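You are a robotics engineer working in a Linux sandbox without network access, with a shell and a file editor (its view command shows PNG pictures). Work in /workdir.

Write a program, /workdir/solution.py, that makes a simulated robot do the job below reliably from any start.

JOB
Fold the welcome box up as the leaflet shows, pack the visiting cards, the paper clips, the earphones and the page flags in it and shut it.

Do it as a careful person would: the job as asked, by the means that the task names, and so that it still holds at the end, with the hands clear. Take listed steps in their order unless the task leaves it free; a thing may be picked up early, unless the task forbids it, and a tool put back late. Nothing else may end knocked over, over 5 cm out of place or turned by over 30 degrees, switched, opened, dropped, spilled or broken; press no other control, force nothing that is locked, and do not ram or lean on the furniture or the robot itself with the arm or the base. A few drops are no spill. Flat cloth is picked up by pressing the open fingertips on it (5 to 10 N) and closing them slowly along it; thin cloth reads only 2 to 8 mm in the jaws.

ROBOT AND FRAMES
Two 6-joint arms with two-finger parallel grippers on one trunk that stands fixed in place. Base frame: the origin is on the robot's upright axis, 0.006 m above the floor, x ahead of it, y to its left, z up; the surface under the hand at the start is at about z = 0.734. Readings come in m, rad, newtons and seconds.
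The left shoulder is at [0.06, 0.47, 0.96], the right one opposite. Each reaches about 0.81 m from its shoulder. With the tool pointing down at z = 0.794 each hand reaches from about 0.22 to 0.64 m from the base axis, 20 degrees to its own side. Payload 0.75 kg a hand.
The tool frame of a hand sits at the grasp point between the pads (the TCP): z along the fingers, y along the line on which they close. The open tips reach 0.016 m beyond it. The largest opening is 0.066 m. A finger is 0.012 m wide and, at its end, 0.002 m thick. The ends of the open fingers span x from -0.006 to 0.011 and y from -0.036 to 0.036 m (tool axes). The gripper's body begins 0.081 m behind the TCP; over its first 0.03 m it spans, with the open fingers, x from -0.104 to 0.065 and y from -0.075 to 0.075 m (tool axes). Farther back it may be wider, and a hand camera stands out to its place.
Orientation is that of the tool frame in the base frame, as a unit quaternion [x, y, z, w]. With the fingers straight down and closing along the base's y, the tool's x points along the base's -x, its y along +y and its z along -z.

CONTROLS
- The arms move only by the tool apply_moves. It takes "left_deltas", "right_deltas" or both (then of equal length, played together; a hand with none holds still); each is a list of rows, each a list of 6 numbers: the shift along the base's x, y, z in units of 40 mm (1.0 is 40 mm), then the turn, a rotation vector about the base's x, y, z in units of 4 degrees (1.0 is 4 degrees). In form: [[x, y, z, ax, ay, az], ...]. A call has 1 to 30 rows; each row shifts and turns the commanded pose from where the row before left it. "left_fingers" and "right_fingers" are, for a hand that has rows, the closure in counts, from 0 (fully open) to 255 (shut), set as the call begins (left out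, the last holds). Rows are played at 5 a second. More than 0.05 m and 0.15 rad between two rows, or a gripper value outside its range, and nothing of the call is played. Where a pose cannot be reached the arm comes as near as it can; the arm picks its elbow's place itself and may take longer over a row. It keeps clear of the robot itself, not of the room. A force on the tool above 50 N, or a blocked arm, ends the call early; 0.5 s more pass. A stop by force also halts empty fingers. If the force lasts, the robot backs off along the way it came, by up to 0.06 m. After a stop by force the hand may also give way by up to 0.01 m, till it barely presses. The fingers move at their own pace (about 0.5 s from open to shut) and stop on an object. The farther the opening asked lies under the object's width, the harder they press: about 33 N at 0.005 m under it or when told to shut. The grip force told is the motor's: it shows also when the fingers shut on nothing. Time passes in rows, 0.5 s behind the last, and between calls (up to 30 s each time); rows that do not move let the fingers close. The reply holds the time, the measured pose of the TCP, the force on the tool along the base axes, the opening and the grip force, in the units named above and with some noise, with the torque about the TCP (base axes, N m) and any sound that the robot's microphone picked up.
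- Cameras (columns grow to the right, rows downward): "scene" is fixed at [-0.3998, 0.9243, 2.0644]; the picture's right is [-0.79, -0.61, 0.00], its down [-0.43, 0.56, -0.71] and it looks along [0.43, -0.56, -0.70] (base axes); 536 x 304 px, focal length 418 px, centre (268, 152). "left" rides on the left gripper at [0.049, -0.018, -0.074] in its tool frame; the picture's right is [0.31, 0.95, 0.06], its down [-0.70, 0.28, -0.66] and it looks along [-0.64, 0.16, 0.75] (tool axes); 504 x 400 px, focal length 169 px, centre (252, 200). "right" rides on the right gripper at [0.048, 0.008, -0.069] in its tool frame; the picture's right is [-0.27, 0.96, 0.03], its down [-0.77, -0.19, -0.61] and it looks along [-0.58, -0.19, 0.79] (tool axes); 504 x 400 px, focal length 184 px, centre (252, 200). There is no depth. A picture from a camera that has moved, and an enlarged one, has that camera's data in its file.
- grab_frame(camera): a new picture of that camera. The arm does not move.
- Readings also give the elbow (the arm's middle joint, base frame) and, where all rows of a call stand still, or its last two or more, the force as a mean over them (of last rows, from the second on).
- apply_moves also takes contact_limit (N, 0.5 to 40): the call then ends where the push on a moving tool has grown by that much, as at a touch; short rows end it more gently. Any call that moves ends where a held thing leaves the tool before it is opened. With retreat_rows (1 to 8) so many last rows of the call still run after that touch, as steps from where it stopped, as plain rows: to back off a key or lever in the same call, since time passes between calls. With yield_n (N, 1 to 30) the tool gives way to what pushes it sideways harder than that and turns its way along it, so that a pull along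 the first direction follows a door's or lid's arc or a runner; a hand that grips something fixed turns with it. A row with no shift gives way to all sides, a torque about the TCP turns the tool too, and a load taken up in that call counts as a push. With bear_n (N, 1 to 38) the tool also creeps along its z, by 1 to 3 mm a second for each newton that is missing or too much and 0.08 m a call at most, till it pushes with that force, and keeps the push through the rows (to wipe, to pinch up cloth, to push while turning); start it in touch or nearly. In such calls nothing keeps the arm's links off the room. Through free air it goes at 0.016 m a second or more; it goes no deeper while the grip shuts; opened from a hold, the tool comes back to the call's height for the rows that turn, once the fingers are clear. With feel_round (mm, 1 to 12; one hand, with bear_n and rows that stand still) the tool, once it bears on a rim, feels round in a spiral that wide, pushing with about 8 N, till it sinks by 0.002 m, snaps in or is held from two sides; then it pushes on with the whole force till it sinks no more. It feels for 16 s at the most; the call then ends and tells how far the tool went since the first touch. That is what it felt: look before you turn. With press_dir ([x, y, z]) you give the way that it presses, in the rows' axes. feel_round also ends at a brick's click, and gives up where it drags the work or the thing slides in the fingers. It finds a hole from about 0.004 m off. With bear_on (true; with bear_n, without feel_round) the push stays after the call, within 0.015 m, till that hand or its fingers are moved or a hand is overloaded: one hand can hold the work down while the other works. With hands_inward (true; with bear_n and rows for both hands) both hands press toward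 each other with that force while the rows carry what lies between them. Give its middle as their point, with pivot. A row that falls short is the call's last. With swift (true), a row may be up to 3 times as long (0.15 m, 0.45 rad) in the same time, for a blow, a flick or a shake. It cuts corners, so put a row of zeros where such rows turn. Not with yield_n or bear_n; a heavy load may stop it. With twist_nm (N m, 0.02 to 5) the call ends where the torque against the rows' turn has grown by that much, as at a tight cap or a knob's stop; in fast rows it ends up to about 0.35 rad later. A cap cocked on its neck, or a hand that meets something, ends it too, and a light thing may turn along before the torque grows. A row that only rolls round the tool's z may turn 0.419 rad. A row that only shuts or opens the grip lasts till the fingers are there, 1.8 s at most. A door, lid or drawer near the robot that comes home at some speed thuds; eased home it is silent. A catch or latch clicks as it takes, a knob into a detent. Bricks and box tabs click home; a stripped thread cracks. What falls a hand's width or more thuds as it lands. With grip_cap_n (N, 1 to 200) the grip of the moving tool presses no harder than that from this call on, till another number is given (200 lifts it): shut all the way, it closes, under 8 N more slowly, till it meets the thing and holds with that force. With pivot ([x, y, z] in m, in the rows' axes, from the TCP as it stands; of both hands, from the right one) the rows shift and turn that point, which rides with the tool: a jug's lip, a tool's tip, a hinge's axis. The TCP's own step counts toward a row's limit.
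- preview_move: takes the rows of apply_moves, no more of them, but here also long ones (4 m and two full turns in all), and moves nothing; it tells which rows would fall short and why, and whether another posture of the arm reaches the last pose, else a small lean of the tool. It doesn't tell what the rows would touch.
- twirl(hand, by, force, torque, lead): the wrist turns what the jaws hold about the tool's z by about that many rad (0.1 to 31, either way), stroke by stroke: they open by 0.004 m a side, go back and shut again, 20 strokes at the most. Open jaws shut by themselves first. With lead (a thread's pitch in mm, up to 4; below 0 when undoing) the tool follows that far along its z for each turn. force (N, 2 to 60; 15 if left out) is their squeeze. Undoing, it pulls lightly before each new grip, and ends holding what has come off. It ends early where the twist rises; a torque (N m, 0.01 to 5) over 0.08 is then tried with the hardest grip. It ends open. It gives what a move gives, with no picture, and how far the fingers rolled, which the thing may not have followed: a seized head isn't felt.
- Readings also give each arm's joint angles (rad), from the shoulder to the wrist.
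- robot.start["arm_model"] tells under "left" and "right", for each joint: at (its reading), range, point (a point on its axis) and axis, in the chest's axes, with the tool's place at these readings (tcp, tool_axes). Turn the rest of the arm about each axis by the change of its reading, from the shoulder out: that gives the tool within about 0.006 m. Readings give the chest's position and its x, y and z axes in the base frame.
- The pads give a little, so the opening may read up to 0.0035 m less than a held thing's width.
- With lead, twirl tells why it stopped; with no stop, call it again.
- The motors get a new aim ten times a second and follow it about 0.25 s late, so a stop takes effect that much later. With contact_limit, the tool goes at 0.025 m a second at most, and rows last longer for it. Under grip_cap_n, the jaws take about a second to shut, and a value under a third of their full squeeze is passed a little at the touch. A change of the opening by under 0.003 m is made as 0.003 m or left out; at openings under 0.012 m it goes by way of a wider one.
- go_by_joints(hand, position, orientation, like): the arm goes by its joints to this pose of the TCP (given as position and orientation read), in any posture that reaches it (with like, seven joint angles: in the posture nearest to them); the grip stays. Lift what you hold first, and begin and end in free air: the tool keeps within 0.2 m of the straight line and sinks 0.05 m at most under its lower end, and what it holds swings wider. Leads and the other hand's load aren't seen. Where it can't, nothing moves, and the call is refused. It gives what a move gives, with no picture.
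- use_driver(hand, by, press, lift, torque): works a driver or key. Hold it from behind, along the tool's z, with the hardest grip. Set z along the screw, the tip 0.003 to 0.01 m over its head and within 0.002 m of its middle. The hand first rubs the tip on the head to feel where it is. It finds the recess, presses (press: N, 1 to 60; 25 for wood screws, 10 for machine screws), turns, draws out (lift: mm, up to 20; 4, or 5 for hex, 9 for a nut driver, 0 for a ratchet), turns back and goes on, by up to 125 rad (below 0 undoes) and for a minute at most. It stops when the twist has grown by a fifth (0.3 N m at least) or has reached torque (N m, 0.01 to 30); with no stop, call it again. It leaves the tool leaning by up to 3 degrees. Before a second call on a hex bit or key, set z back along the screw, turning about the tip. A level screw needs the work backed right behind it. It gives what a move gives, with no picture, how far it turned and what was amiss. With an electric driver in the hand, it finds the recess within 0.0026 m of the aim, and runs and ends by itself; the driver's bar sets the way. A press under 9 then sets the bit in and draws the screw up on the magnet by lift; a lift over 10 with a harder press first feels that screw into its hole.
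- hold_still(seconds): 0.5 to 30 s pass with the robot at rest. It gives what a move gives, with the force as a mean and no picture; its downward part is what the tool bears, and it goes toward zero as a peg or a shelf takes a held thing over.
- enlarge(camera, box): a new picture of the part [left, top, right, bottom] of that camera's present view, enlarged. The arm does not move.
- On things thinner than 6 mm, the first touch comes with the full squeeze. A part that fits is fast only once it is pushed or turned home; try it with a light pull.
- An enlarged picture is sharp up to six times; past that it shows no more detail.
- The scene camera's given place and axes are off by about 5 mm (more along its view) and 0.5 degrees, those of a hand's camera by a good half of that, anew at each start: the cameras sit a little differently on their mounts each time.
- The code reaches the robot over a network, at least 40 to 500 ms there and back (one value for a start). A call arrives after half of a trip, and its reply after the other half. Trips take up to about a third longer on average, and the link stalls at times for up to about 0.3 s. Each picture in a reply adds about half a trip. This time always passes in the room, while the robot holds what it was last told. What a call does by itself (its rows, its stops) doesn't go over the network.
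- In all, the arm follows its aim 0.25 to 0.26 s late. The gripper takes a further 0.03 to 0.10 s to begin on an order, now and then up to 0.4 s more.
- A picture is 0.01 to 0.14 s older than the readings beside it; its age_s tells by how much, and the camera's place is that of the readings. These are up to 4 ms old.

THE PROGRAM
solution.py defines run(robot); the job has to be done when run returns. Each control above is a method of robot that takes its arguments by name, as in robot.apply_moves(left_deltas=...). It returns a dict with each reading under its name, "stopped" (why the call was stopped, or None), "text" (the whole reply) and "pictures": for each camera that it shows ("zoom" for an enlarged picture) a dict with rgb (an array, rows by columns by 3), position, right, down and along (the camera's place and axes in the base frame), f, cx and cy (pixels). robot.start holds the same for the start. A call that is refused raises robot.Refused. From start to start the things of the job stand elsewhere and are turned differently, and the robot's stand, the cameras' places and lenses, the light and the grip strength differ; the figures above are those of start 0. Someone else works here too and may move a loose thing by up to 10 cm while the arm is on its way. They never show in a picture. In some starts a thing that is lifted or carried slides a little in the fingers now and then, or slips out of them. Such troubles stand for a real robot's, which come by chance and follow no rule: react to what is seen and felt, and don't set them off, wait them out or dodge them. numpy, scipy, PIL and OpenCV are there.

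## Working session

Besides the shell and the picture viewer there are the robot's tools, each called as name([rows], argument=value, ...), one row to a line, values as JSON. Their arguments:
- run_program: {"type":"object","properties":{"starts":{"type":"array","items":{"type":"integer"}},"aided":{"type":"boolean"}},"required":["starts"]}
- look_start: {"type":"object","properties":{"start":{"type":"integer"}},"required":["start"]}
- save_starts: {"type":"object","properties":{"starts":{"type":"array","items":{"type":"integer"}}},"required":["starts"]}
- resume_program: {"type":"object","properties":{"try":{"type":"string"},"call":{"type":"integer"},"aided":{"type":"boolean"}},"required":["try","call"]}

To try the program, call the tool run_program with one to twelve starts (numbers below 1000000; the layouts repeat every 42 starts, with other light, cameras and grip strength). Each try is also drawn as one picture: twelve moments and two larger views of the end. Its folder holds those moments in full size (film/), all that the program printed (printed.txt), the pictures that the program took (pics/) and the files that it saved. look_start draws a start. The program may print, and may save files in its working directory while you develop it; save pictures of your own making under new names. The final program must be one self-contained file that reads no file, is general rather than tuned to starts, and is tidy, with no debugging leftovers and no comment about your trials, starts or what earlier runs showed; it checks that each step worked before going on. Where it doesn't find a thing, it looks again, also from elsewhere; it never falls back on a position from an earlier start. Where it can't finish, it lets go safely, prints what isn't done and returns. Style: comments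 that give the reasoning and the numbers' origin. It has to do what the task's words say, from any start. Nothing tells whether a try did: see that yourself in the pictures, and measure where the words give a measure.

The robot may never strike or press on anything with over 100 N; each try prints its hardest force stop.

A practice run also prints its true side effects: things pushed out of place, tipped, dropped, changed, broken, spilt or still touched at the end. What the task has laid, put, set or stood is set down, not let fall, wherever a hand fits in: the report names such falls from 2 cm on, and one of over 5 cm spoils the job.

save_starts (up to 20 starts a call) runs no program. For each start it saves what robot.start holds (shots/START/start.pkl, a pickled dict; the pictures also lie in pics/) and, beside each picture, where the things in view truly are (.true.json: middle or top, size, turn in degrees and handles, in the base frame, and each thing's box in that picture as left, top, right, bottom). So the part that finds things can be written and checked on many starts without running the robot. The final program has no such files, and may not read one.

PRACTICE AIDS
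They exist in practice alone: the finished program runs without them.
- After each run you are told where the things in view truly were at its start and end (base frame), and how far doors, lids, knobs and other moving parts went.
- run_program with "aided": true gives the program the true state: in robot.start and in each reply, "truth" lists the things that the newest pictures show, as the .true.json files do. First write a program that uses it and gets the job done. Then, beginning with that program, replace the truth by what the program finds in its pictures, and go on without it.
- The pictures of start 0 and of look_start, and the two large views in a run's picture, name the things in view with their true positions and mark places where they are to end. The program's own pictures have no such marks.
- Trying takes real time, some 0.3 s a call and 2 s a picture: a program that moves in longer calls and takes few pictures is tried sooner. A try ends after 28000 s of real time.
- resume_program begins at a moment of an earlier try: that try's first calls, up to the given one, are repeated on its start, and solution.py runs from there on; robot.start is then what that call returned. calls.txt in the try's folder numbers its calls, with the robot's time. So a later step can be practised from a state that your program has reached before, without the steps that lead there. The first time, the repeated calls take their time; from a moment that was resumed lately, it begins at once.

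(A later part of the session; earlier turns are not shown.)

```bash
cd /workdir && cat src/a_motion.py
```

```text
"""Folds the welcome box, packs the four things in it and shuts it.

The hands' cameras find the flat blank, which then serves as the target for calibrating both arms.
Packs that are in the way are set aside, and the blank is slid to where both hands reach all of it.
The creases are made in the leaflet's order, one hand holding the box while the other folds. Card
springs back, so each crease is bent well past its place, held, and then measured in a picture.
The back wall is laid down once more while the lid's wings and flap are creased against the table.
The packs go in side by side, and the lid is kept shut by its flap, tucked behind the front wall.
"""
import re
from collections import defaultdict, namedtuple
from contextlib import suppress
from itertools import product

import cv2
import numpy as np
from scipy import ndimage, optimize
from scipy.spatial.transform import Rotation

# ======================================================================== geometry
# Lengths are in mm, angles in degrees and forces in N; only joint angles are in rad.

EX, EY, EZ = np.eye(3)
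ZERO = np.zeros(3)
norm = np.linalg.norm


class Trouble(Exception):
    """A step has not worked."""


def until(done, attempts, trouble):
    """Yields the attempts one by one for as long as done() is false."""
    for attempt in attempts:
        if done():
            return
        yield attempt
    if not done():
        raise Trouble(trouble)


def unit(vector):
    return np.asarray(vector, float) / norm(vector)


def sin(degrees):
    return np.sin(np.radians(degrees))


def cos(degrees):
    return np.cos(np.radians(degrees))


def spin(vector):
    """The matrix of a rotation vector (rad)."""
    return cv2.Rodrigues(np.asarray(vector, float))[0]


def spin_of(matrix):
    """The rotation vector (rad) of a matrix."""
    return Rotation.from_matrix(matrix).as_rotvec()


def turn(axis, degrees):
    return spin(unit(axis) * np.radians(degrees))


def tool(heading, lean_x=0.0, lean_y=0.0):
    """Tool axes: fingers down, tool x toward `heading`, then the hand leaned toward +y and +x."""
    return turn(EY, lean_x) @ turn(EX, -lean_y) @ turn(EZ, heading) @ np.diag([1.0, -1.0, -1.0])


def camera_pose(picture):
    """A camera's place and axes, as they are read."""
    axes = np.transpose([picture[name] for name in ('right', 'down', 'along')])
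    return 1000 * np.array(picture['position']), spin(spin_of(axes))


class Frame:
    """A level frame. With `hand` = -1 it is a mirror image, so one set of moves serves both ways round."""

    def __init__(self, origin=ZERO, yaw=0.0, hand=1):
        self.origin, self.yaw, self.hand = np.array(origin, float), yaw, hand
        self.mirror = np.diag([1.0, hand, 1.0])
        self.axes = turn(EZ, yaw) @ self.mirror

    def to_base(self, points):
        return self.origin + np.asarray(points, float) @ self.axes.T

    def from_base(self, points):
        return (points - self.origin) @ self.axes

    def tool_to_base(self, axes):
        return self.axes @ axes @ self.mirror

    def tool_from_base(self, axes):
        return self.axes.T @ axes @ self.mirror

    def moved(self, x, y, yaw=0.0):
        return Frame(self.to_base([x, y, 0.0]), self.yaw + self.hand * yaw, self.hand)


# ======================================================================== the arms

# Link lengths and joint ranges as in robot.start["arm_model"]; the two arms are mirror images.
SHOULDER = np.array([60.0, -470.0, 960.0])
UPPER_ARM, FOREARM, HAND = np.array([60.0, 0.0, 300.0]), 300.0, 199.7
SHOULDER_END = 1.22
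# Each joint acts as a spring (N m / rad) with dry friction. SAG is how far the arm's weight pulls a
# joint from its command (rad / N m), FRICTION how far the command must lead before the joint moves
# (rad, plus a part that grows with the load). All are the slopes of reading against command.
STIFFNESS = np.array([80.0, 265.0, 227.0, 78.0, 37.0, 10.4])
SAG = np.array([0.0, 2.25, 2.7, 24.0, 10.0, 0.0]) / 1000
FRICTION = np.array([5.2, 3.0, 4.0, 2.1, 1.8, 4.9]) / 1000
LOAD_FRICTION = np.array([0.0, 1.2, 1.2, 0.0, 0.0, 0.0]) / 1000
WIDE = 66.0                   # the largest opening
TIPS = (2.0, 0.0, 16.0)       # the middle between the fingertips, in tool axes
FOREMOST = (-4.0, 0.0, 16.0)  # the same between their corners on the side away from the camera


class Posture:
    """Forward kinematics of one arm (side +1 is the left), with the torques of its own weight."""

    def __init__(self, side, q):
        waist = spin(EZ * q[0])
        upper = waist @ spin(EY * q[1])
        fore = upper @ spin(EY * (q[2] - np.pi / 2))
        rolled = fore @ spin(EX * q[3])
        bent = rolled @ spin(EY * q[4])
        elbow = SHOULDER + upper @ UPPER_ARM
        wrist = elbow + FOREARM * fore[:, 0]
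        tcp = wrist + HAND * bent[:, 0]
        mirror = np.diag([1.0, -side, 1.0])
        self.tcp = mirror @ tcp
        self.axes = mirror @ bent @ spin(EX * q[5]) @ spin(EY * np.pi / 2) @ mirror
        self.joint_axes = -side * np.array([EZ, waist[:, 1], waist[:, 1], fore[:, 0], rolled[:, 1], bent[:, 0]]) @ mirror
        self.joint_points = np.array([SHOULDER, SHOULDER, elbow, wrist, wrist, wrist]) @ mirror
        # Upper arm, forearm and hand as point masses (kg); each loads the joints before it.
        masses = (((SHOULDER + elbow) / 2, 0.8, 2), (elbow + 0.45 * (wrist - elbow), 1.1, 3),
                  (wrist + 0.42 * (tcp - wrist), 0.8, 6))
        self.weight = sum(-9.81 * kg * self.levers(mirror @ at)[:, 2] * (np.arange(6) < joints) for at, kg, joints in masses)

    def levers(self, point):
        """How `point` moves for a turn of each joint (m / rad), and so each joint's torque per N there."""
        return np.cross(self.joint_axes, point - self.joint_points) / 1000


def joint_angles(side, tcp, axes):
    """Inverse kinematics with the elbow up and the wrist bent down; None if out of reach."""
    mirror = np.diag([1.0, -side, 1.0])
    axes = mirror @ axes @ mirror
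    wrist = mirror @ tcp - HAND * axes[:, 2] - SHOULDER
    a, b, d = norm(UPPER_ARM), FOREARM, norm(wrist)
    if not abs(a - b) < d < a + b:
        return None
    waist, rise = np.arctan2(wrist[1], wrist[0]), np.arcsin(wrist[2] / d)
    shoulder = np.arctan2(UPPER_ARM[2], UPPER_ARM[0]) - rise - np.arccos((a * a + d * d - b * b) / (2 * a * d))
    slope = rise - np.arccos((b * b + d * d - a * a) / (2 * b * d))
    m = (spin(EZ * waist) @ spin(-EY * slope)).T @ axes @ spin(-EY * np.pi / 2)
    return np.array([waist, shoulder, np.pi / 2 - slope - shoulder,
                     np.arctan2(m[1, 0], -m[2, 0]), np.arccos(min(m[0, 0], 1.0)), np.arctan2(m[0, 1], m[0, 2])])


def strain(side, tcp, axes):
    """How awkward a pose is: 0 if easy; from 1 on, the elbow or the wrist is nearly straight or a joint at its end."""
    q = joint_angles(side, tcp, axes)
    if q is None:
        return 99.0
    # For shoulder, elbow, wrist and the two rolls: the angle from which it gets awkward, and how much farther it can go.
    excess = np.array([(q[1] - 1.13) / 0.1, (1.0 - q[2]) / 0.5, (0.7 - q[4]) / 0.4,
                       (abs(q[3]) - 2.0) / 0.9, (abs(q[5]) - 2.5) / 0.4]).clip(0)
    return (excess ** 2 + excess ** 6).sum() / 2


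# A place on a path, in the box's frame: the tool point `tip` is to be at `point` and to press with `force`.
Aim = namedtuple('Aim', 'point axes tip force', defaults=(TIPS, ZERO))


class Arm:
    """One arm: where it truly is, and which commands take it to an aim with a given force.

    The joints are too soft to be told a pose and believed. Every command is therefore the wanted
    joint angles plus the stretch that weight, friction and the wanted force will take from them.
    """

    def __init__(self, rig, name, side):
        self.rig, self.name, self.side = rig, name, side
        # Errors of the readings, found by calibrate(): joint zeros (rad), the joints' unread give
        # under load (rad / N m), the shoulder's place (mm), and the camera's seat (mm, rad).
        self.zero, self.give, self.shift, self.seat = np.zeros(6), np.zeros(6), np.zeros(3), np.zeros(6)
        self.read(rig.robot.start)
        (tcp, axes), camera = self.reading, camera_pose(rig.robot.start['pictures'][name])
        self.mount = (camera[0] - tcp) @ axes, axes.T @ camera[1]
        self.sent = self.resting_command()[0], tool(180)     # it starts with a command to point straight down
        # `way` is the direction in which each joint last went, and `laden` whether the fingers hold something.
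        self.tip, self.way, self.laden = np.array(TIPS), np.zeros(6), False
        self.aim_here()

    def read(self, reply):
        """Takes over the pose, the joint angles and the opening from a reply."""
        self.reading = (1000 * np.array(reply[self.name + '_position']),
                        Rotation.from_quat(reply[self.name + '_orientation']).as_matrix())
        self.opening = 1000 * reply[self.name + '_opening']
        # The pose is read more finely than the joints, so the joints are taken from it where they agree.
        # The third of the seven angles is always zero.
        coarse, fine = np.delete(reply[self.name + '_joint angles'], 2), joint_angles(self.side, *self.reading)
        self.q = fine if fine is not None and abs(fine - coarse).max() < 0.1 else coarse

    def true_pose(self, q=None):
        """Where the tool truly is at these readings of the joints, or at the present ones."""
        q = self.q if q is None else q
        posture = Posture(self.side, q + self.zero + self.give * Posture(self.side, q).weight)
        return posture.tcp + self.shift, posture.axes

    def resting_command(self):
        """The command under which the arm stays where it is, as at the start and after a stop."""
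        posture = Posture(self.side, self.q - SAG * Posture(self.side, self.q).weight)
        return posture.tcp, posture.axes

    def aim_here(self):
        """Makes the pose that the arm has got to its aim, with no force."""
        (self.tcp, self.axes), self.force, self.q_aim = self.true_pose(), ZERO, self.q

    def where(self):
        """The true place, in the box's frame, of the tool point that was last aimed with."""
        tcp, axes = self.true_pose()
        return self.rig.frame.from_base(tcp + axes @ self.tip)

    def lag(self):
        """The way from the tip to its aim."""
        return self.aim().point - self.where()

    def aim(self):
        """The present aim, in the box's frame."""
        frame = self.rig.frame
        return Aim(frame.from_base(self.tcp + self.axes @ self.tip), frame.tool_from_base(self.axes),
                   frame.mirror @ self.tip, self.force @ frame.axes)

    def command(self, way=1.0):
        """The pose to send so that the arm comes to its aim; `way` scales the lead against friction."""
        posture = Posture(self.side, self.q_aim)
        friction = (FRICTION + LOAD_FRICTION * abs(posture.weight)) * self.way * way
        push = posture.levers(posture.tcp + posture.axes @ self.tip) @ self.force / STIFFNESS
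        unloaded = self.q_aim - SAG * posture.weight + friction
        # Far out, the push is eased so that the shoulder's command stays within its range.
        stretched = Posture(self.side, unloaded + push * np.clip((SHOULDER_END - unloaded[1]) / max(push[1], 1e-9), 0, 1))
        return stretched.tcp, stretched.axes

    def follow(self, aims, step=30.0, opening=None, **options):
        """Goes straight from aim to aim, `step` mm a row at most; the fingers go to `opening` at once."""
        self.rig.follow({self: aims}, step, {} if opening is None else {self: opening}, **options)

    def leg(self, aim, step, frame):
        """The straight way to an aim: how many rows it needs, and a function that aims at a part of it."""
        self.tip = frame.mirror @ aim.tip
        point, axes, force = self.tcp + self.axes @ self.tip, self.axes, self.force
        shift, change = frame.to_base(aim.point) - point, frame.axes @ aim.force - force
        swing = spin_of(frame.tool_to_base(aim.axes) @ axes.T)
        # 0.1 rad and 3 N a row leave room under the robot's limits for the added stretch.
        rows = int(np.ceil(max(norm(shift) / step, norm(swing) / 0.1, norm(change) / 3.0, 1)))
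        return rows, lambda part: self.set_aim(point + part * shift, spin(part * swing) @ axes, force + part * change)

    def solve(self, tcp, axes):
        """The true joint angles for a true pose. If there are none, the move that was being planned is given up."""
        q = joint_angles(self.side, tcp - self.shift, axes)
        if q is None:
            self.aim_here()
            raise Trouble('the %s arm cannot reach that far' % self.name)
        return q

    def strain(self, aim, frame=None):
        frame = frame or self.rig.frame
        axes = frame.tool_to_base(aim.axes)
        return strain(self.side, frame.to_base(aim.point) - axes @ frame.mirror @ aim.tip, axes)

    def set_aim(self, point, axes, force):
        """Aims the tip at a point of the base frame; `q_aim` is what the joints will read there."""
        tcp = point - axes @ self.tip
        q = self.solve(tcp, axes)
        q = q - self.zero - self.give * Posture(self.side, q).weight
        # The lead against friction changes sides once a joint has gone back by an encoder step (1.5 mrad).
        self.way = np.clip(self.way + (q - self.q_aim) / 0.0008, -1, 1)
        self.tcp, self.axes, self.force, self.q_aim = tcp, axes, force, q

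    def go(self, axes, *points, tip=TIPS, force=ZERO, **options):
        """Follows aims that differ only in their points."""
        self.follow([Aim(point, axes, tip, force) for point in points], **options)

    def swing(self, axes, point, tip=TIPS, frame=None, opening=None):
        """Goes through free air with all joints turning evenly, so that the wrist turns the way that it can."""
        frame = frame or self.rig.frame
        axes, tip = frame.tool_to_base(axes), frame.mirror @ tip
        start, goal = self.solve(self.tcp, self.axes), self.solve(frame.to_base(point) - axes @ tip, axes)
        # The goal is given three times, so that the arm has caught up with it when the call ends.
        postures = [Posture(self.side, start + part * (goal - start)) for part in (0.25, 0.5, 0.75, 1, 1, 1)]
        aims = [Aim(posture.tcp + posture.axes @ tip, posture.axes, tip) for posture in postures]
        self.follow(aims, 45, opening, frame=Frame(self.shift))

    def nudge(self, *shifts, force=None, **options):
        """Goes through shifts that count from the present aim."""
        aim = self.aim()
        force = aim.force if force is None else force
        self.follow([aim._replace(point=aim.point + shift, force=force) for shift in shifts], **options)

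    def settle(self, within=2.0):
        """In free air: shakes the friction out of the joints and trims away the error that is left.

        The robot's own commanded pose cannot be read, and it creeps by a mm or so in every long move.
        """
        for _ in range(4):
            self.way = np.where(self.way < 0, -1.0, 1.0)
            self.rig.play({self: [self.command(way) for way in (-0.9, -0.9, 1.0, 1.0)]})
            wanted = Posture(self.side, self.q_aim)
            miss, twist = self.reading[0] - wanted.tcp, spin_of(self.reading[1] @ wanted.axes.T)
            # About 1 mm of a miss is the grain of encoders and motors, so small misses are trimmed by half only.
            gain = 0.5 if norm(miss) < 4 else 0.9
            self.sent = self.sent[0] + gain * miss, spin(0.5 * twist) @ self.sent[1]
            if norm(miss) < within:
                break

    def touch(self, direction=-EZ, reach=8.0):
        """From about 6 mm before a surface, goes on until the tip stays behind its aim; tells whether it did.

        The force readings are too rough for this, but in free air the tip follows within about 1 mm.
        """
        direction = unit(direction)
        self.nudge(9 * direction, step=2.0)
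        for _ in range(int(reach / 2)):
            if self.lag() @ direction > 2.0:
                return True
            self.nudge(2 * direction, step=1.0)
        return False

    def press(self, force):
        """Presses with this force from where the tip is. No joint moves, so friction opposes the change of force."""
        point, change = self.rig.frame.to_base(self.where()), self.rig.frame.axes @ force - self.force
        self.set_aim(point, self.axes, self.force)
        self.way = np.clip(Posture(self.side, self.q).levers(point) @ change / (STIFFNESS * FRICTION), -1, 1)
        self.nudge(ZERO, force=np.array(force, float))

    def grip(self, newtons):
        """Shuts the fingers with this force at most. A light grip shuts slowly, so it waits until they stand."""
        for _ in range(8):
            before = self.opening
            self.nudge(*[ZERO] * 4, opening=0, grip_cap_n=newtons)
            if before - self.opening < 0.5:
                break
        self.laden = True

    def release(self, opening=WIDE):
        """Opens the fingers. They begin late, so the limit on their force is lifted only afterwards."""
        self.laden = False
        self.nudge(ZERO, ZERO, ZERO, force=ZERO, opening=opening)
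        self.nudge(ZERO, grip_cap_n=200)

    def give_way(self, direction, limit=12.0):
        """Lets the aim follow the tip along a direction, by `limit` at most, so that the force there is the one asked."""
        gone = 0.0
        for _ in range(7):
            lead = -self.lag() @ direction
            gone += lead
            if abs(lead) < 0.7 or abs(gone) > limit:        # 0.7 mm is an encoder step at the tip
                break
            self.nudge(lead * direction)

    def push_back(self, push):
        """The holding arm is as soft as the pushing one: it has to answer the push, or the box wanders.

        It answers with 10 N at most, a third of its pressure, so that its own fingers don't slide over the card.
        """
        self.force = np.append(-push * 10 / max(norm(push), 12.5), self.force[2])

    def insist(self, directions, most, within=1.5):
        """Raises the force along these directions, to `most` at most, until the tip is at its aim."""
        free = np.array([unit(d) for d in directions])
        for _ in range(6):
            aim = self.aim()
            miss = free @ self.lag()
            if norm(miss) < within:
                return True
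            # The missing force is the miss times the arm's stiffness at the tip.
            levers = Posture(self.side, self.q_aim).levers(self.tcp + self.axes @ self.tip) @ self.rig.frame.axes
            more = free @ np.linalg.inv(levers.T @ (levers / STIFFNESS[:, None])) @ free.T @ miss / 1000
            # Less than 1 N more is lost in friction; more than 3 N at once may overshoot.
            old = free @ aim.force
            new = old + more * np.clip(norm(more), 1.0, 3.0) / norm(more)
            if norm(new) > most:
                if norm(old) > most - 0.1:
                    break
                new *= most / norm(new)
            self.nudge(ZERO, force=aim.force + free.T @ (new - old))
        return False


def blend(start, goal, part):
    """The pose, as place and axes, that lies this part of the way from one pose to another."""
    return start[0] + part * (goal[0] - start[0]), spin(part * spin_of(goal[1] @ start[1].T)) @ start[1]


def in_rows(starts, goals):
    """The way of some arms from one pose each to another, cut into rows: a row may be 50 mm and 0.15 rad long."""
    count = int(1 + max(max(norm(to[0] - at[0]) / 48, norm(spin_of(to[1] @ at[1].T)) / 0.145) for at, to in zip(starts, goals)))
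    return [[blend(at, to, (row + 1) / count) for at, to in zip(starts, goals)] for row in range(count)]


class Rig:
    """The robot: both arms, the frame that they work in, and the arm that holds the box down."""

    def __init__(self, robot):
        self.robot, self.frame, self.holder, self.sounds = robot, Frame(), None, []
        self.arms = Arm(self, 'left', 1), Arm(self, 'right', -1)

    def take(self, reply):
        """Notes the readings and the sounds of a reply."""
        for arm in self.arms:
            arm.read(reply)
        for line in reply['text'].splitlines():
            if line.startswith('heard:'):
                self.sounds += line[6:].replace(',', ' ').split()

    def wait(self, seconds):
        self.take(self.robot.hold_still(seconds=seconds))

    def follow(self, paths, step=30.0, openings=None, frame=None, **options):
        """Takes some arms through equally many aims each, together, `step` mm a row at most."""
        rows = {arm: [] for arm in [*paths, self.holder] if arm}
        for aims in zip(*paths.values()):
            legs = [arm.leg(aim, step, frame or self.frame) for arm, aim in zip(paths, aims)]
            count = max(length for length, _ in legs)
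            for part in np.arange(1, count + 1) / count:
                for _, aim_at in legs:
                    aim_at(part)
                if self.holder and self.holder not in paths:
                    self.holder.push_back(next(iter(paths)).force[:2])
                for arm in rows:
                    rows[arm].append(arm.command())
        self.play(rows, openings, **options)

    def play(self, rows, openings=None, **options):
        """Sends a list of commanded poses for each of some arms, 30 rows a call, in units of 40 mm and 4 degrees.

        Rows count from the last command, so `Arm.sent` has to follow that also when a call ends early.
        """
        fingers = {arm.name + '_fingers': int(round(255 * (1 - np.clip(width / WIDE, 0, 1))))
                   for arm, width in (openings or {}).items()}
        path, restarts = [[arm.sent for arm in rows]], 0
        for poses in zip(*rows.values()):
            path += in_rows(path[-1], poses)
        while len(path) > 1:
            deltas = {arm.name + '_deltas': [np.append((to[0] - at[0]) / 40, np.degrees(spin_of(to[1] @ at[1].T)) / 4).tolist()
                                             for at, to in zip(own, own[1:])] for arm, own in zip(rows, zip(*path[:31]))}
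            try:
                reply = self.robot.apply_moves(**deltas, **fingers, **options)
            except self.robot.Refused as refusal:
                raise Trouble(refusal) from refusal
            self.take(reply)
            stop, short = reply['stopped'], re.search(r'(\w+) hand out of reach.*?row (\d+).*short by ([\d.]+) m.*', reply['text'])
            row = int(re.search(r'row (\d+)|$', stop)[1] or 1) if stop else int(short[2]) if short else min(len(path) - 1, 30)
            for arm, before, pose in zip(rows, path[row - 1], path[row]):
                arm.sent = arm.resting_command() if stop else pose
                if short and short[1] == arm.name and not stop:       # the call has ended with this row only partly gone
                    arm.sent = blend(pose, before, min(1000 * float(short[3]) / (norm(pose[0] - before[0]) + 1e-9), 1))
            # Card that springs from between the fingers also counts as a lost load: then the path just goes on.
            lost = bool(stop) and 'left the tool' in stop
            if lost and restarts < 4 and not any(arm.laden for arm in rows):
                here = [arm.sent for arm in rows]
                path, restarts = [here, *in_rows(here, path[row]), *path[row + 1:]], restarts + 1
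            elif stop or short:
                for arm in rows:
                    arm.aim_here()
                    arm.laden &= not lost
                raise Trouble(stop or short[0])
            else:
                path = path[row:]
```

```bash
cd /workdir && cat src/e_pack.py; cat dev/t32.py; cat dev/t31.py; cat mk.sh l.sh st.sh
```

```text
# ======================================================================== packing

# The hand as boxes in tool axes, from the pictures: the fingers' middle, their rail and the two cameras.
BULK = np.array([[(-20, -20, -35), (23, 20, -25)], [(-18, -75, -98), (20, 75, -72)],
                 [(38, -30, -105), (72, 30, -65)], [(-112, -23, -135), (-36, 23, -95)]])
# The hand may lean about the line on which its jaws close: the pack stays level.
GRIPS = [tool(heading, lean) for heading in (0, 180) for lean in range(-24, 25, 6)]
EASY_REACH = 570.0      # up to this far from its shoulder, an arm has elbow to spare with the hand upright
PADS, PAD_HEIGHT = (2.0, 0.0, 10.0), 12 * EZ      # the fingertips end 6 mm over the table
# The packs lie in one layer, in two rows. The jaws close across the rows, and at the height of the rim a
# finger is 20 mm thick: that sets how near the back and the front wall a pack's face can be put.
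ROWS = ('visiting cards', 'page flags'), ('earphones', 'paper clips')
ROW_FACES = {1: 56.0, -1: -52.0}
# A pack's place: on the far (+1) or near `side` of the x where its row's packs meet, at the back (+1) or front `end`.
Slot = namedtuple('Slot', 'name seam side end')


def discomfort(arm, frame, axes, obstacles):
    """How badly a grip at `frame` suits an arm; from about 1 on, a joint is at its end or the hand touches something."""
    axes = frame.axes @ axes
    tcp = frame.to_base(PAD_HEIGHT) - axes @ PADS
    # The robot's platform ends at x = 185, 80 mm over the table. The leaflet slopes back from x = 570 or
    # farther, and no pack lies more than 50 mm behind its foot.
    x, y, z = frame.origin
    room = [(185, 80), *[(max(570, x - 50) + 0.73 * up, up) for up in (90, 120, 150)]]
    points = (np.vstack([obstacles, [(ahead, y + aside, z + up) for ahead, up in room for aside in range(-120, 121, 20)]]) - tcp) @ axes
    gap = np.maximum(BULK[:, None, 0] - points, points - BULK[:, None, 1]).max(2).min()
    # Close to the pack the arm has to work well; higher up, on its way down, it only has to reach.
    reach = max(share * strain(arm.side, tcp + up, axes)
                for up, share in ((ZERO, 1), (40 * EZ, 1), (90 * EZ, 0.25), (-90 * axes[:, 2], 0.25)))
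    # 20 mm of room is ample, and of two grips that are otherwise alike the more upright one is better.
    return reach + (max(20 - gap, 0) / 25) ** 3 + axes[2, 0] ** 2


def from_shoulder(pack):
    """The level way to a pack from the shoulder on its side."""
    place = pack.frame.origin[:2]
    return place - np.copysign(SHOULDER[:2], place)


class Packer:
    """Finds the four packs and moves them, out of the blank's way or into the box."""

    def __init__(self, rig, eyes):
        self.rig, self.eyes = rig, eyes
        self.views, self.guesses = [], {}           # the last survey's pictures, and where each pack may be
        self.slots, self.empty = [], []             # the packs' places in the box, and those still to be filled
        self.fetched, self.pushed = {}, set()       # the size of what was brought to a slot, and the slots pushed back

    def survey(self, names, across=350):
        """Looks over the table on both sides, and lists for each pack where it may be, the likeliest place first."""
        self.views = []
        for arm in self.rig.arms:
            for ahead in (140, 40, -60):
                self.eyes.visit(arm, (180, -8 * (ahead > 0), 0.1 * (350 - across)), (ahead, across, 250))
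                self.views.append(self.eyes.view(arm))
            self.eyes.park(arm)
        # From this height a camera shows the print well over 340 by 520 mm, whose middle is 110 mm ahead of it.
        middles = [Frame([view.place[0] + 110, across * view.arm.side, self.rig.frame.origin[2]]) for view in self.views]
        for name in names:
            seen = [find_pack([view], name, middle, (170, 260)) for view, middle in zip(self.views, middles)]
            self.guesses[name] = sorted([pack for pack in seen if pack.score > CONVINCING], key=lambda pack: -pack.score)

    def plan(self, pack, goals):
        """The least discomfort with which a pack gets to one of the goals (either way round), and the arm, grip and goal for it."""
        box = self.rig.frame.to_base(folded(self.eyes.angles, RIM_MARKS)[0, ::3])
        options = []
        for arm in self.rig.arms:
            for axes in GRIPS:
                taking = discomfort(arm, pack.frame, axes, box)
                options += [(taking + discomfort(arm, goal, axes, box), arm, axes, goal)
                            for either in goals if taking < 4 for goal in (either, either.moved(0, 0, 180))]
        return min(options, key=lambda option: option[0], default=(99.0, None, None, None))

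    def take(self, name, goals):
        """Picks a pack up; gives the arm, its grip and the goal that it has chosen."""
        sweeps = [350, 350, 120, 420, 250]      # if it is not where it was: how far out on both sides to look for it anew
        for _ in range(12):
            if not self.guesses[name]:
                if not sweeps:
                    break
                self.survey([name], sweeps.pop(0))
                continue
            guess, *others = self.guesses[name]
            self.guesses[name] = [pack for pack in others if norm(pack.frame.origin - guess.frame.origin) > 30]
            cost, arm, axes, goal = self.plan(guess, goals)
            if cost > 2 and norm(from_shoulder(guess)) > EASY_REACH + 25:
                self.draw_near(guess)
            elif cost < 4:
                self.make_way(arm)
                # The hand comes down from 150 mm, or from as high as the arm gets out there.
                over = min((PAD_HEIGHT - height * axes[:, 2] for height in (150, 120, 90)),
                           key=lambda point: max(arm.strain(Aim(point, axes, PADS), guess.frame), 1))
                arm.swing(axes, over, PADS, guess.frame, WIDE)
                pack = self.grasp(arm, guess, axes)
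                if pack:
                    self.guesses[name] = [pack]
                    return arm, axes, goal
                arm.nudge(max(60 - arm.where()[2], 0) * EZ)
                arm.swing(axes, over, PADS, guess.frame)
        raise Trouble('the %s could not be picked up' % name)

    def make_way(self, arm):
        """Takes the other arm away from the middle of the table."""
        for other in self.rig.arms:
            if other is not arm and abs(other.tcp[1]) < 300:
                self.eyes.park(other)

    def draw_near(self, pack):
        """Hooks the fingertips behind a pack that lies too far out for a level grip, and rakes it toward the shoulder."""
        arm, (x, y) = max(self.rig.arms, key=lambda arm: arm.side * pack.frame.origin[1]), from_shoulder(pack)
        line = Frame(pack.frame.origin, np.degrees(np.arctan2(y, x)))
        # The tips go 10 mm below its top; that high up, the leaning fingers' edges are some 12 mm nearer.
        behind = np.array([abs(line.axes[:, 0] @ pack.frame.axes) @ pack.size / 2 + 12, 0, pack.size[2] - 10])
        drawn = behind - (np.hypot(x, y) - EASY_REACH) * EX
        # The least lean that reaches hooks best; with more than 45 degrees, the hand's camera would brush over the packs.
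        leans = [tool(180, -lean) for lean in range(24, 46, 3)]
        axes = min(leans, key=lambda axes: arm.strain(Aim(behind, axes, low_corner(axes)), line) + 2 * axes[2, 0] ** 2)
        self.guesses[pack.name], tip = [], low_corner(axes)
        self.make_way(arm)
        arm.swing(axes, behind - 140 * axes[:, 2], tip, line, opening=30)
        arm.go(axes, behind + 20 * EZ, tip=tip, frame=line, step=15)
        arm.settle()
        arm.go(axes, behind, tip=tip, frame=line, step=4)
        arm.go(leans[0], drawn, drawn + 25 * EZ, tip=tip, frame=line, step=4)       # righting the hand keeps the wrist bent
        arm.nudge(80 * EZ)

    def grasp(self, arm, guess, axes):
        """Grips a pack by its sides; gives it as it was last seen if the jaws have stopped at its width."""
        def look(pack, height, within):
            arm.swing(axes, PAD_HEIGHT + 28 * EZ - height * axes[:, 2], PADS, pack.frame)
            seen = find_pack([self.eyes.view(arm)], pack.name, pack.frame, (20, 20))
            there = max(norm(seen.frame.origin - pack.frame.origin), abs(seen.frame.yaw - pack.frame.yaw)) < within
            return seen if there and seen.score > CONVINCING else None

        # It may be moved at any time, and a finger must not come down on it: so a last look follows from just
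        # over it. There the fingers may hide it; then a look from higher up decides.
        pack = look(guess, 60, 25)
        if not (pack and (look(pack, 5, 6) or look(pack, 60, 6))):
            return None
        # 28 mm up, the fingertips are 10 mm over the highest pack.
        arm.go(axes, PAD_HEIGHT + 28 * EZ, tip=PADS, frame=pack.frame, opening=pack.size[1] + 16)
        arm.settle(1.2)
        arm.nudge(-28 * EZ, step=5)
        if arm.lag()[2] > -6:       # else a finger stands on the pack
            arm.grip(6)     # a light carton may crack at twice that, and it weighs under 1 N
            if abs(arm.opening - pack.size[1]) < 6:
                return pack
        arm.release()
        return None

    def carry(self, arm, width, over, down, aim_anew):
        """Takes a gripped pack along the aims `over`, then `down`, and lets go; tells whether it stayed in the fingers."""
        def held():
            return arm.laden and arm.opening > width - 8

        start = arm.aim()
        # Far out, the arm gets as high as the lid only if the hand leans toward the robot on the way up.
        for lean in (0, 10, 20, 30):
            up = [start._replace(point=start.point + 40 * EZ),
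                  Aim(np.append(start.point[:2], over[0].point[2]), turn(EY, -lean) @ start.axes, PADS)]
            if arm.strain(up[1]) < arm.strain(start) + 0.3:
                break
        legs = [lambda: arm.follow(up, 10),
                lambda: arm.swing(over[0].axes, over[0].point, PADS),
                lambda: arm.follow(over, 15),
                aim_anew,
                lambda: arm.follow([over[-1], down[0]], 15),
                lambda: arm.settle(1.2),
                lambda: arm.follow(down, 4)]
        try:
            while legs and held():
                legs.pop(0)()
        except Trouble:
            if held():      # it must not be let go in the air, so it is put back
                path = [start, *up, *over]
                for aim in path[np.argmin([norm(aim.point - arm.where()) for aim in path])::-1]:
                    arm.swing(aim.axes, aim.point, PADS)
                raise
        arrived = held()
        arm.release(arm.opening + 4)        # any wider, and a finger would shove the wall or the next pack
        arm.nudge(25 * EZ, step=5)
        if len(legs) < 5:       # it has gone along `over`, so it leaves by the same way
            arm.follow(over[np.argmin([norm(aim.point - arm.where()) for aim in over])::-1], 20)
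        arm.nudge(max(120 - arm.where()[2], 0) * EZ)
        self.eyes.park(arm)
        return arrived

    def move(self, name, goals, way=None):
        """Brings a pack to one of some goals, unless it slips out of the fingers.

        `way` leads into the box: it gives the places of the pack's foot through free air, each with
        the hand's lean toward its own side, and then those on the way down.
        """
        arm, axes, goal = self.take(name, goals)
        pack, box = self.guesses[name][0], self.rig.frame
        spot, axes = box.from_base(goal.origin), box.tool_from_base(goal.axes @ axes)
        over, down = way(arm, pack) if way else ([(spot + 42 * EZ, 0)], [spot + 42 * EZ, spot - 2 * EZ])
        over = [Aim(foot + PAD_HEIGHT, turn(EX, -lean * arm.side * box.hand) @ axes, PADS) for foot, lean in over]
        down = [Aim(foot + PAD_HEIGHT, axes, PADS) for foot in down]
        # The box may have been shifted while the pack was fetched.
        if self.carry(arm, pack.size[1], over, down, lambda: way and self.eyes.glance(arm)):
            self.guesses[name] = [pack._replace(frame=goal)]

    def clear(self, zones):
        """Sets aside every pack that lies in one of these convex zones of the table."""
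        def gap(frame, size):
            corners = frame.to_base([(x, y, 0) * size / 2 for x in (-1, 0, 1) for y in (-1, 0, 1)])
            return -max(cv2.pointPolygonTest(zone, corner[:2], True) for zone in zones for corner in corners)

        for _ in range(8):
            self.survey(PACKS)
            in_the_way = [found[0] for found in self.guesses.values() if found and gap(found[0].frame, found[0].size) < 25]
            if not in_the_way:
                return
            pack = in_the_way[0]
            side, masks = np.sign(pack.frame.origin[1]), [view.table() for view in self.views]
            # Bare table under the pack and under the open fingers beside it.
            patch = np.array([(x, y, 0) for x, y in product(np.linspace(-0.5, 0.5, 15), repeat=2)]) * (pack.size + [30, 40, 0])
            spots = []
            for x, y, yaw in product(range(340, 621, 20), range(290, 431, 20), (0, 90)):        # the arm's easy reach
                spot = Frame([x, side * y, pack.frame.origin[2]], yaw)
                bare = np.max([sample(mask, view.pixels(spot.to_base(patch))[None]) for view, mask in zip(self.views, masks)], axis=0)
                # Bare table counts most, then 40 mm of room to the zones, and a short way least.
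                cost = 20 * (1 - bare.mean()) + max(40 - gap(spot, pack.size), 0) / 8 + norm(spot.origin - pack.frame.origin) / 1000
                spots.append((cost, spot))
            spots.sort(key=lambda spot: spot[0])
            self.move(pack.name, [spot for cost, spot in spots[:8] if cost < spots[0][0] + 0.3])

    def place_in(self, slot, size):
        """The middle of a pack's foot in its slot, in the box's frame."""
        return np.array([slot.seam + slot.side * (size[0] / 2 + 1), ROW_FACES[slot.end] - slot.end * size[1] / 2, CARD])

    def goal_in(self, slot, size):
        """The frame of a pack in its slot."""
        return Frame(self.rig.frame.to_base(self.place_in(slot, size)), self.rig.frame.yaw)

    def arrange(self):
        """Gives each pack its slot, the back row first, in the arrangement that suits the arms best."""
        self.survey(PACKS)
        for name in PACKS:
            for across in until(lambda: self.guesses[name], (420, 250, 120), 'the %s are not to be seen' % name):
                self.survey([name], across)
        packs, options = {name: found[0] for name, found in self.guesses.items()}, []
        for rows, *sides in product((ROWS, ROWS[::-1]), (1, -1), (1, -1)):
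            slots = []
            for (long, short), side, end in zip(rows, sides, (1, -1)):
                seam = side * (packs[short].size[0] - packs[long].size[0]) / 2
                slots += [Slot(long, seam, side, end), Slot(short, seam, -side, end)]
            cost = sum(self.plan(packs[slot.name], [self.goal_in(slot, packs[slot.name].size)])[0] for slot in slots)
            options.append((cost, slots))
        return min(options)[1]

    def put_in(self, slot):
        """Fetches a pack and lowers it into its slot."""
        def way(arm, pack):
            x, y, floor = self.place_in(slot, pack.size)
            wide = x + 5 * slot.side        # it comes down clear of its neighbour
            # The way ends 2 mm too low, so that the pack is sure to stand before it is let go.
            if slot.end > 0:
                down = [(wide, y - 15, 62), (wide, y - 5, 10), (x, y, floor + 3), (x, y, floor - 2)]
            else:
                # The finger's sloping back slides down the front wall.
                down = [(wide, y - 7, 62), (wide, y - 6, 24), (wide, y - 2, 12), (x, y, floor + 3), (x, y, floor - 2)]
            over = [((wide, down[0][1] - 20, 100), 5)]
            if arm.side == self.rig.frame.hand:
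                # The back hand comes over the lid; so high up, it reaches far enough only with a lean.
                top = folded(self.eyes.angles, RIM_MARKS)[0, :, 2].max() + 30
                over = [((wide, 260, top), 0), ((wide, 60, top), 22), ((wide, -15, top - 40), 20), ((wide, min(down[0][1], 0), 110), 6)]
            self.fetched[slot] = pack.size
            return over, down

        self.pushed.discard(slot)
        self.move(slot.name, [self.goal_in(slot, PACKS[slot.name])], way)

    def push_back(self, arm, slot):
        """Pushes a pack of the back row 13 mm on, squarely with both fingertips, so that a finger fits between the rows."""
        size, axes = self.fetched[slot], tool(270, 0, -20)
        x, face, _ = self.place_in(slot, size) - size[1] / 2 * EY
        arm.swing(axes, (x, face - 15, 100), FOREMOST, opening=size[0] - 25)
        arm.go(axes, (x, face - 12, 12), tip=FOREMOST, step=15)
        arm.settle()
        arm.go(axes, (x, face + 13, 12), tip=FOREMOST, step=3)
        arm.go(axes, (x, face - 5, 15), (x, face - 15, 100), tip=FOREMOST, step=15)
        self.pushed.add(slot)

    def take_stock(self, views):
        """Notes the slots whose packs are not seen in the box, in their place or elsewhere; tells whether all are in."""
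        floor = Frame(self.rig.frame.to_base(CARD * EZ), self.rig.frame.yaw)
        # In the box's shadow the print shows less well, but there is also less to mistake for it.
        self.empty = [slot for slot in self.slots if slot not in self.fetched
                      or all(find_pack([view], slot.name, floor, (65, 60)).score < 0.85 * CONVINCING for view in views)]
        return not self.empty
import glob,re,sys
for d in sorted(sum([glob.glob('runs/%s_*/log.txt'%a) for a in sys.argv[1:]],[])):
    A={'WT':0,'IW':0};o=[];press=0;done=0;pre=None
    for l in open(d):
        if 'MEASURE' in l: continue
        w=l.split()
        if len(w)<2: continue
        old=dict(A)
        for k,v in re.findall(r' (WT|IW)(-?\d+)',l): A[k]=int(v)
        if w[1].endswith('.roll_inner_wall'): o.append('%d/%d'%(A['WT'],A['IW']))
        if w[1].startswith('press_tabs.let_go'): o.append('| %d/%d'%(A['WT'],A['IW']))
        if w[1]=='bear_on_wall.press': o.append('P')
        if 'click' in l: o.append('c'*l.count('click'))
    if o: print(d[5:16],' '.join(o))
exec(open('dev/env.py').read())
out=[]
for d in sorted(glob.glob('runs/08[3569]_*')):
    try: R=records(d[5:],'glance')
    except Exception as e: print(d,e); continue
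    for r in R:
        j=r['job']; out.append((d[5:],r['n'],r['view'],j.rig.frame,dict(j.angles),r['view'].arm is j.front))
print(len(out))
for d,n,v,f,A,front in out:
    fit=fit_box([v],f,A,LEVEL+[15],['back wall'])
    sil=silhouette(v,f.to_base(folded(A,RIM_MARKS))); c=v.card()>0
    o=(c&(sil==0)).sum()/c.sum()
    print(d,n,'F' if front else 'B','flip' if v.axes[0,2]<0 else '    ','pts %d sh %.2f cov %.1f shift %.1f,%.1f,%.1f out %.3f'%(fit.points,fit.share,np.trace(fit.covariance[:2,:2]),*fit.shift[:2],np.degrees(fit.swing[2]),o))
# usage: mk.sh start  |  mk.sh start run call [start run call ...]   builds solution.py from src + harness + dev/e1.py
python3 - "$@" <<'P'
import sys,pickle,glob
a=sys.argv[1:]
st=[(pickle.load(open('runs/%s_start%s/state.pkl'%(r,n),'rb'))[0][int(c)],int(c)) for n,r,c in zip(a[::3],a[1::3],a[2::3])]
open('solution.py','w').write(''.join(open(f).read() for f in sorted(glob.glob('src/*.py')))+'STATE=%r\n'%st+open('dev/harness.py').read()+open('dev/e1.py').read())
P
python3 dev/dry.py $(($1 % 42)) 2>&1 | tail -n 14 | cut -c1-200
# usage: l.sh from to [run]   lines of the newest log (without settling and looking)
d=${3:+runs/$3/}; d=${d:-$(ls -d runs/*/ | tail -n 1)}; awk -v a=$1 -v b=$2 '$1>=a && $1<=b' ${d}log.txt | grep -v "settle\|grab_frame\|inspect L\|inspect R\|park.visit" | sed 's/experiment\.//; s/^\([0-9]*\) [a-z_]*\./\1 /; s/  */ /g' | cut -c1-170
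# usage: st.sh RUNGLOB   one line a step
for d in runs/$1*/; do echo "== $d $(grep -v '^[a-z]* *[a-z]* \[(' $d/printed.txt | cut -c1-150 | tail -n 6)"; grep "MEASURE\|STOP\|click\|TRACK False" $d/log.txt | sed 's/ MEASURE /:/; s/^\([0-9]*\) .*STOP \(.\{0,28\}\).*/\1:STOP(\2)/; s/^\([0-9]*\) [a-z_.]* [^c]*\(click.*\)/\1:\2/' | tr '\n' ' '; echo; done
```

```bash
cd /workdir && cat src/b_vision.py | sed -n 1,260p
```

```text
# ======================================================================== the blank
# The box's frame: origin on the table under the middle of the base, +y toward the lid, +x away from the robot.

CARD = 3.0      # thickness
# A panel of the flat blank hangs on `parent` by a crease that lies `crease` mm out along `out`.
# The outlines are measured from pictures of the blank, rectified to the table.
Panel = namedtuple('Panel', 'parent out crease outline')


def both_halves(*half):
    """A symmetric outline from its half at +x."""
    return [*half, *[(-x, y) for x, y in half[::-1]]]


def blank():
    """All panels, each after its parent; one of a pair is named with its side."""
    panels = {
        'base': Panel(None, -EY, -81.5, both_halves((86.5, -81.6), (86.5, 81.5))),
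        'front wall': Panel('base', -EY, 81.6, both_halves((88.5, -130.9), (88.5, -81.6))),
        'wall top': Panel('front wall', -EY, 130.9, both_halves((84.0, -137.4), (84.0, -130.9))),
        'inner wall': Panel('wall top', -EY, 137.4, both_halves((81.0, -184.3), (84.0, -137.4))),
        'back wall': Panel('base', EY, 81.5, both_halves((86.7, 81.5), (86.7, 130.6))),
        'lid': Panel('back wall', EY, 130.6, both_halves((82.8, 130.6), (82.8, 283.5))),
        'flap': Panel('lid', EY, 283.5, both_halves((77.0, 283.5), (65.2, 325.5)))}
    paired = {
        'side': Panel('base', EX, 86.5, [(86.5, -79), (135.8, -79), (135.8, 79), (86.5, 79)]),
        'front ear': Panel('side', -EY, 78.0, [(90.2, -78), (90.2, -138), (123.5, -138), (133.8, -118), (133.8, -78)]),
        'back ear': Panel('side', EY, 78.0, [(90.2, 78), (90.2, 134.7), (123.5, 134.7), (133.8, 114.7), (133.8, 78)]),
        'tab': Panel('inner wall', -EY, 184.3, [(30, -184.3), (32, -187.3), (62.5, -187.3), (65.5, -184.3)]),
        'wing': Panel('lid', EX, 82.0, [(82, 137.5), (90, 139), (98, 144.7), (107.3, 154.6), (115.2, 166.5),
                                        (123.3, 183), (123.3, 262), (82, 278.4)])}
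    for name, (parent, out, crease, outline) in paired.items():
        for side in (1, -1):      # far and near
            panels[name, side] = Panel((parent, side) if parent in paired else parent, out * [side, 1, 1], crease,
                                       [(side * x, y) for x, y in outline])
    return {name: panel._replace(outline=np.pad(panel.outline, ((0, 0), (0, 1)))) for name, panel in panels.items()}


def rim_of(outline, step=5.0):
    """Points along a convex outline, and the way out of it at each."""
    points, normals = [], []
    for a, b in zip(outline, np.roll(outline, -1, axis=0)):
        count, normal = int(norm(b - a) / step), unit(np.cross(b - a, EZ))
        points += [a + (b - a) * (i + 0.5) / count for i in range(count)]
        normals += [normal * np.sign(normal @ (a - outline.mean(0)))] * count
    return np.array(points), np.array(normals)


def face_of(outline, step=15.0):
    """A grid of points inside an outline."""
    grid = [(x, y, 0.0) for x in np.arange(-135 + step / 2, 135, step) for y in np.arange(-178, 325, step)]
    return np.reshape([p for p in grid if cv2.pointPolygonTest(np.float32(outline[:, :2]), p[:2], False) > 0], (-1, 3))


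BLANK = blank()
SIDE_WALLS, FRONT_EARS, BACK_EARS = ([(kind, side) for side in (-1, 1)] for kind in ('side', 'front ear', 'back ear'))
FRONT_WALLS = ['front wall', 'wall top', 'inner wall']
RIMS = {name: rim_of(panel.outline) for name, panel in BLANK.items()}
FACES = {name: face_of(panel.outline) for name, panel in BLANK.items()}


def folded(angles, points):
    """Where each panel's points get to when the creases are bent by `angles`; z counts from the card's middle."""
    poses = {None: (np.eye(3), CARD / 2 * EZ)}
    for name, panel in BLANK.items():
        axes, origin = poses[panel.parent]
        if angles.get(name):
            bend, pivot = turn(np.cross(panel.out, EZ), angles[name]), panel.crease * panel.out
            axes, origin = axes @ bend, origin + axes @ (pivot - bend @ pivot)
        poses[name] = axes, origin
    return np.concatenate([own @ poses[name][0].T + poses[name][1] for name, own in points.items()], axis=-2)


# ======================================================================== seeing

def white_of(picture):
    """A camera's colour cast: the table and the walls are nearly grey, and they are the palest things in view."""
    colours = picture['rgb'].reshape(-1, 3) + 3.0
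    white = np.median(colours[colours.min(1) >= np.percentile(colours.min(1), 75)], axis=0)
    return white / white[1]


class View:
    """A picture, freed of its colour cast, and the true place of its camera."""

    def __init__(self, picture, white, arm=None):
        self.colour = cv2.GaussianBlur(np.float32((picture['rgb'] + 3.0) / white), (0, 0), 0.7)
        self.colour /= np.percentile(self.colour[..., 0], 85)       # the table, or the card, comes to about 1
        self.focal, self.centre = picture['f'], np.array([picture['cx'], picture['cy']]) - 0.5
        (self.place, self.axes), self.arm = camera_pose(picture), arm
        if arm:
            axes = self.axes @ arm.mount[1].T
            self.q = joint_angles(arm.side, self.place - axes @ arm.mount[0], axes)
            self.correct()

    def correct(self):
        """Places a hand's camera by the arm's present calibration."""
        (tcp, axes), mount, seat = self.arm.true_pose(self.q), self.arm.mount, self.arm.seat
        self.place, self.axes = tcp + axes @ (mount[0] + seat[:3]), axes @ spin(seat[3:]) @ mount[1]

    def depth(self, points):
        return (points - self.place) @ self.axes[:, 2]

    def pixels(self, points):
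        seen = (points - self.place) @ self.axes
        return self.centre + self.focal * seen[..., :2] / np.maximum(seen[..., 2:], 1.0)

    def card(self, darkest=-1.0):
        """+1 where the picture shows brown card, -1 where it shows something else, 0 where it is dark (an arm)."""
        red, green, blue = np.log(cv2.GaussianBlur(self.colour, (0, 0), 1.0)).transpose(2, 0, 1)
        # Against the table, the card has 9 to 21 % more red than green and 16 to 46 % more green than blue.
        brown = (red - blue > 0.17) & (red - green > 0.03) & (red - green < 0.4)
        return np.float32(np.where(brown, 1.0 * (red > darkest), -1.0 * (red > -0.75)))

    def cuts(self):
        """From 0 to 1, how much each pixel looks like a cut edge of the card, with its dark and light flutes."""
        contrast = cv2.morphologyEx(np.log(self.colour[..., 2]), cv2.MORPH_GRADIENT, np.ones((3, 3)))
        # The black arms also make sharp edges; unlike the flutes, they are dark over more than a few pixels.
        arms = cv2.dilate(cv2.erode(np.uint8(self.colour[..., 0] < 0.3), np.ones((4, 4))), np.ones((11, 11)))
        return np.float32((contrast / 0.35).clip(0, 1) * (cv2.dilate(self.card(), np.ones((5, 5))) > 0) * (arms == 0))

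    def table(self):
        """1 where the picture shows bare table: grey, light and even."""
        colour = np.log(cv2.GaussianBlur(self.colour, (0, 0), 1.5))
        steps = cv2.morphologyEx(colour[..., 1], cv2.MORPH_GRADIENT, np.ones((5, 5)))
        return np.float32((np.ptp(colour, axis=2) < 0.15) & (colour[..., 1] > -0.75) & (steps < 0.08))


def sample(image, pixels):
    """The image at a 2-D array of pixels; 0 outside it."""
    return cv2.remap(image, np.float32(np.clip(pixels, -9, 9999)), None, cv2.INTER_LINEAR)


def search(score, middle, span, count=4000):
    """The best place within middle +- span and its score, by ever finer random samples round the best so far."""
    rng, span = np.random.default_rng(0), np.array(span, float)
    samples = middle + span * rng.uniform(-1, 1, (count, len(span)))
    jitter = span / count ** (1 / np.count_nonzero(span))
    for kept in (40, 20, 10):
        best = samples[np.argsort(-score(samples))[:kept]]
        samples = np.vstack([best, best.repeat(1000 // kept, axis=0) + jitter * rng.normal(size=(1000, len(span)))])
        samples, jitter = np.clip(samples, middle - span, middle + span), jitter / 2
    scores = score(samples)
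    return samples[scores.argmax()], scores.max()


def placed(points, poses):
    """Points (or one set for each pose) laid at each of some level poses (x, y, yaw)."""
    x, y, yaw = poses.T[:3, :, None]
    u, v, z = np.moveaxis(points, -1, 0)
    return np.stack(np.broadcast_arrays(x + cos(yaw) * u - sin(yaw) * v, y + sin(yaw) * u + cos(yaw) * v, z), axis=-1)


def locate_box(views, frame, angles, span, count=4000):
    """Roughly, the frame within `span` (x, y, yaw) of `frame` in which the box covers most card and least else."""
    points, masks = folded(angles, FACES), [view.card() for view in views]

    def score(poses):
        laid = frame.to_base(placed(points, poses))
        return sum(sample(mask, view.pixels(laid)).mean(1) for view, mask in zip(views, masks)) / len(views)

    return frame.moved(*search(score, ZERO, span, count)[0])


def silhouette(view, rim):
    """1 where the box should be in a picture; `rim` begins with its rim points on both faces of the card."""
    covered = np.zeros(view.colour.shape[:2], np.float32)
    for own in np.split(rim[:2], np.cumsum([len(points) for points, _ in RIMS.values()])[:-1], axis=1):
        in_front = own[view.depth(own) > 30]
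        if len(in_front):
            cv2.fillConvexPoly(covered, cv2.convexHull(np.int32(np.round(view.pixels(in_front)))), 1.0)
    return covered


def card_edges(view, rim, reach):
    """Looks across the box's expected silhouette for the step from card to table.

    `rim` holds each rim point on the card's upper and lower face, a little along the edge and a little inward.
    Gives which points were found, on which face, where in the picture, and the picture's way across the edge.
    """
    upper, lower, ahead, inward = view.pixels(rim)
    along = (ahead - upper) / np.maximum(norm(ahead - upper, axis=1), 1e-9)[:, None]
    across = along[:, ::-1] * [1, -1]
    across *= np.sign(((upper - inward) * across).sum(1))[:, None]
    face = (((lower - upper) * across).sum(1) > 0).astype(int)
    expected, in_front = np.where(face[:, None], lower, upper), view.depth(rim[0]) > 30
    free = np.flatnonzero(in_front & (sample(silhouette(view, rim), (expected + 2.5 * across)[None])[0] < 0.5))
    # Profiles in half pixels, with 3 pixels more at each end to judge the colours on both sides.
    # A dark background is an arm more often than the floor, so it is trusted only once the fit is close.
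    darkest, reach = 0.33 * (reach > 4), np.clip(reach * view.focal / view.depth(rim[0, free]), 2, 40)[:, None]
    offsets = np.arange(-43, 43.1, 0.5)
    profile = sum(sample(view.colour, (expected + k * along)[free, None] + offsets[:, None] * across[free, None])
                  for k in (-1, 0, 1)) / 3
    brown, light = np.log((profile[..., 0] + 0.01) / (profile[..., 2] + 0.01)), ndimage.minimum_filter1d(profile[..., 0], 13)
    slope = ndimage.gaussian_filter1d(profile[..., 2] - profile[..., 0], 1.5, order=1)
    inside, outside = np.roll(brown, 6, axis=1), np.roll(brown, -6, axis=1)
    # Brown inside and grey outside, by the limits of View.card(); what is redder than 1.0 is a pack.
    fitting = ((inside - outside > 0.15) & (inside > 0.17) & (inside < 1.0) & (outside < 0.2)
               & (light > darkest) & (abs(offsets) <= reach))
    merit = slope * fitting * np.exp(-0.5 * (offsets / reach) ** 2)
    rows = np.flatnonzero(merit.max(1) > 0.004)
    peak, found = merit[rows].argmax(1), free[rows]
    # A parabola through the steepest sample and its neighbours places the edge between the samples.
    before, top, after = (slope[rows, peak + k] for k in (-1, 0, 1))
    offset = offsets[peak] + 0.5 * np.clip((before - after) / (2 * (before - 2 * top + after) - 1e-9), -1, 1)
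    return found, face[found], expected[found] + offset[:, None] * across[found], across[found]


# The rim points as card_edges() wants them.
RIM_MARKS = {name: np.array([points + CARD / 2 * EZ, points - CARD / 2 * EZ, points + CARD / 2 * EZ + np.cross(EZ, normals),
                             points + CARD / 2 * EZ - normals]) for name, (points, normals) in RIMS.items()}
# `points` is how many edge points lie on the fitted silhouette, and `share` what part they are of all that were found.
Fit = namedtuple('Fit', 'shift swing angles covariance points share')


def fit_box(views, frame, angles, spread, loose=(), reaches=(12, 8, 5, 3, 2)):
    """Fits the box's silhouette to some pictures: its shift and turn (rad) in `frame`, and the `loose` creases.

    `spread` is how far each of these may be expected to be off, and `reaches` how far (mm) each round looks for edges.
    """
    spread = np.array(spread, float)

    def bent(x):
        return {**angles, **{name: angles.get(name, 0) + more for name, more in zip(loose, x[6:])}}

    def rim(x):
        return frame.to_base(folded(bent(x), RIM_MARKS) @ spin(x[3:6]).T + x[:3])

    def misses(x):
        """How far each edge point that was found lies from the silhouette, in mm."""
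        marks = rim(x)
        return np.concatenate([((view.pixels(marks[face, found]) - seen) * across).sum(1) * view.depth(marks[0, found]) / view.focal
                               for view, (found, face, seen, across) in zip(views, edges)])

    x = np.zeros(len(spread))
    for reach in reaches:
        edges = [card_edges(view, rim(x), reach) for view in views]
        slopes = np.transpose([(misses(x + step) - misses(x)) / step.sum() for step in np.diag(spread / 1000)])
        for _ in range(3):      # Gauss-Newton steps in which far-off points count for little
            miss = misses(x)
            weighted = slopes.T / ((reach / 4) ** 2 + miss ** 2)
            covariance = np.linalg.inv(weighted @ slopes + np.diag(spread ** -2))
            x = x - covariance @ (weighted @ miss + x / spread ** 2)
    near = abs(misses(x)) < 1.5
    return Fit(x[:3], x[3:6], bent(x), covariance, near.sum(), near.sum() / max(len(near), 1))


def scan_creases(views, frame, angles, names):
    """Three distinct bends of one crease, or of two in a row, at which the cut edges of what hangs on them are seen best."""
    hanging, steps = [names[0]], np.arange(-8.0, 116.0, 2 * len(names))
    for other, panel in BLANK.items():
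        if panel.parent in hanging:
            hanging.append(other)
    free = {name: RIMS[name][0][RIMS[name][1] @ BLANK[name].out > -0.9] for name in hanging}
    samples = np.array(list(product(steps, repeat=len(names))))
    edges = np.array([folded({**angles, **dict(zip(names, bends))}, free) for bends in samples])
    scores = sum((sample(view.cuts(), view.pixels(frame.to_base(edges))) ** 2).mean(1) for view in views) * (edges[..., 2].min(1) > -2)
    for _ in range(3):
```

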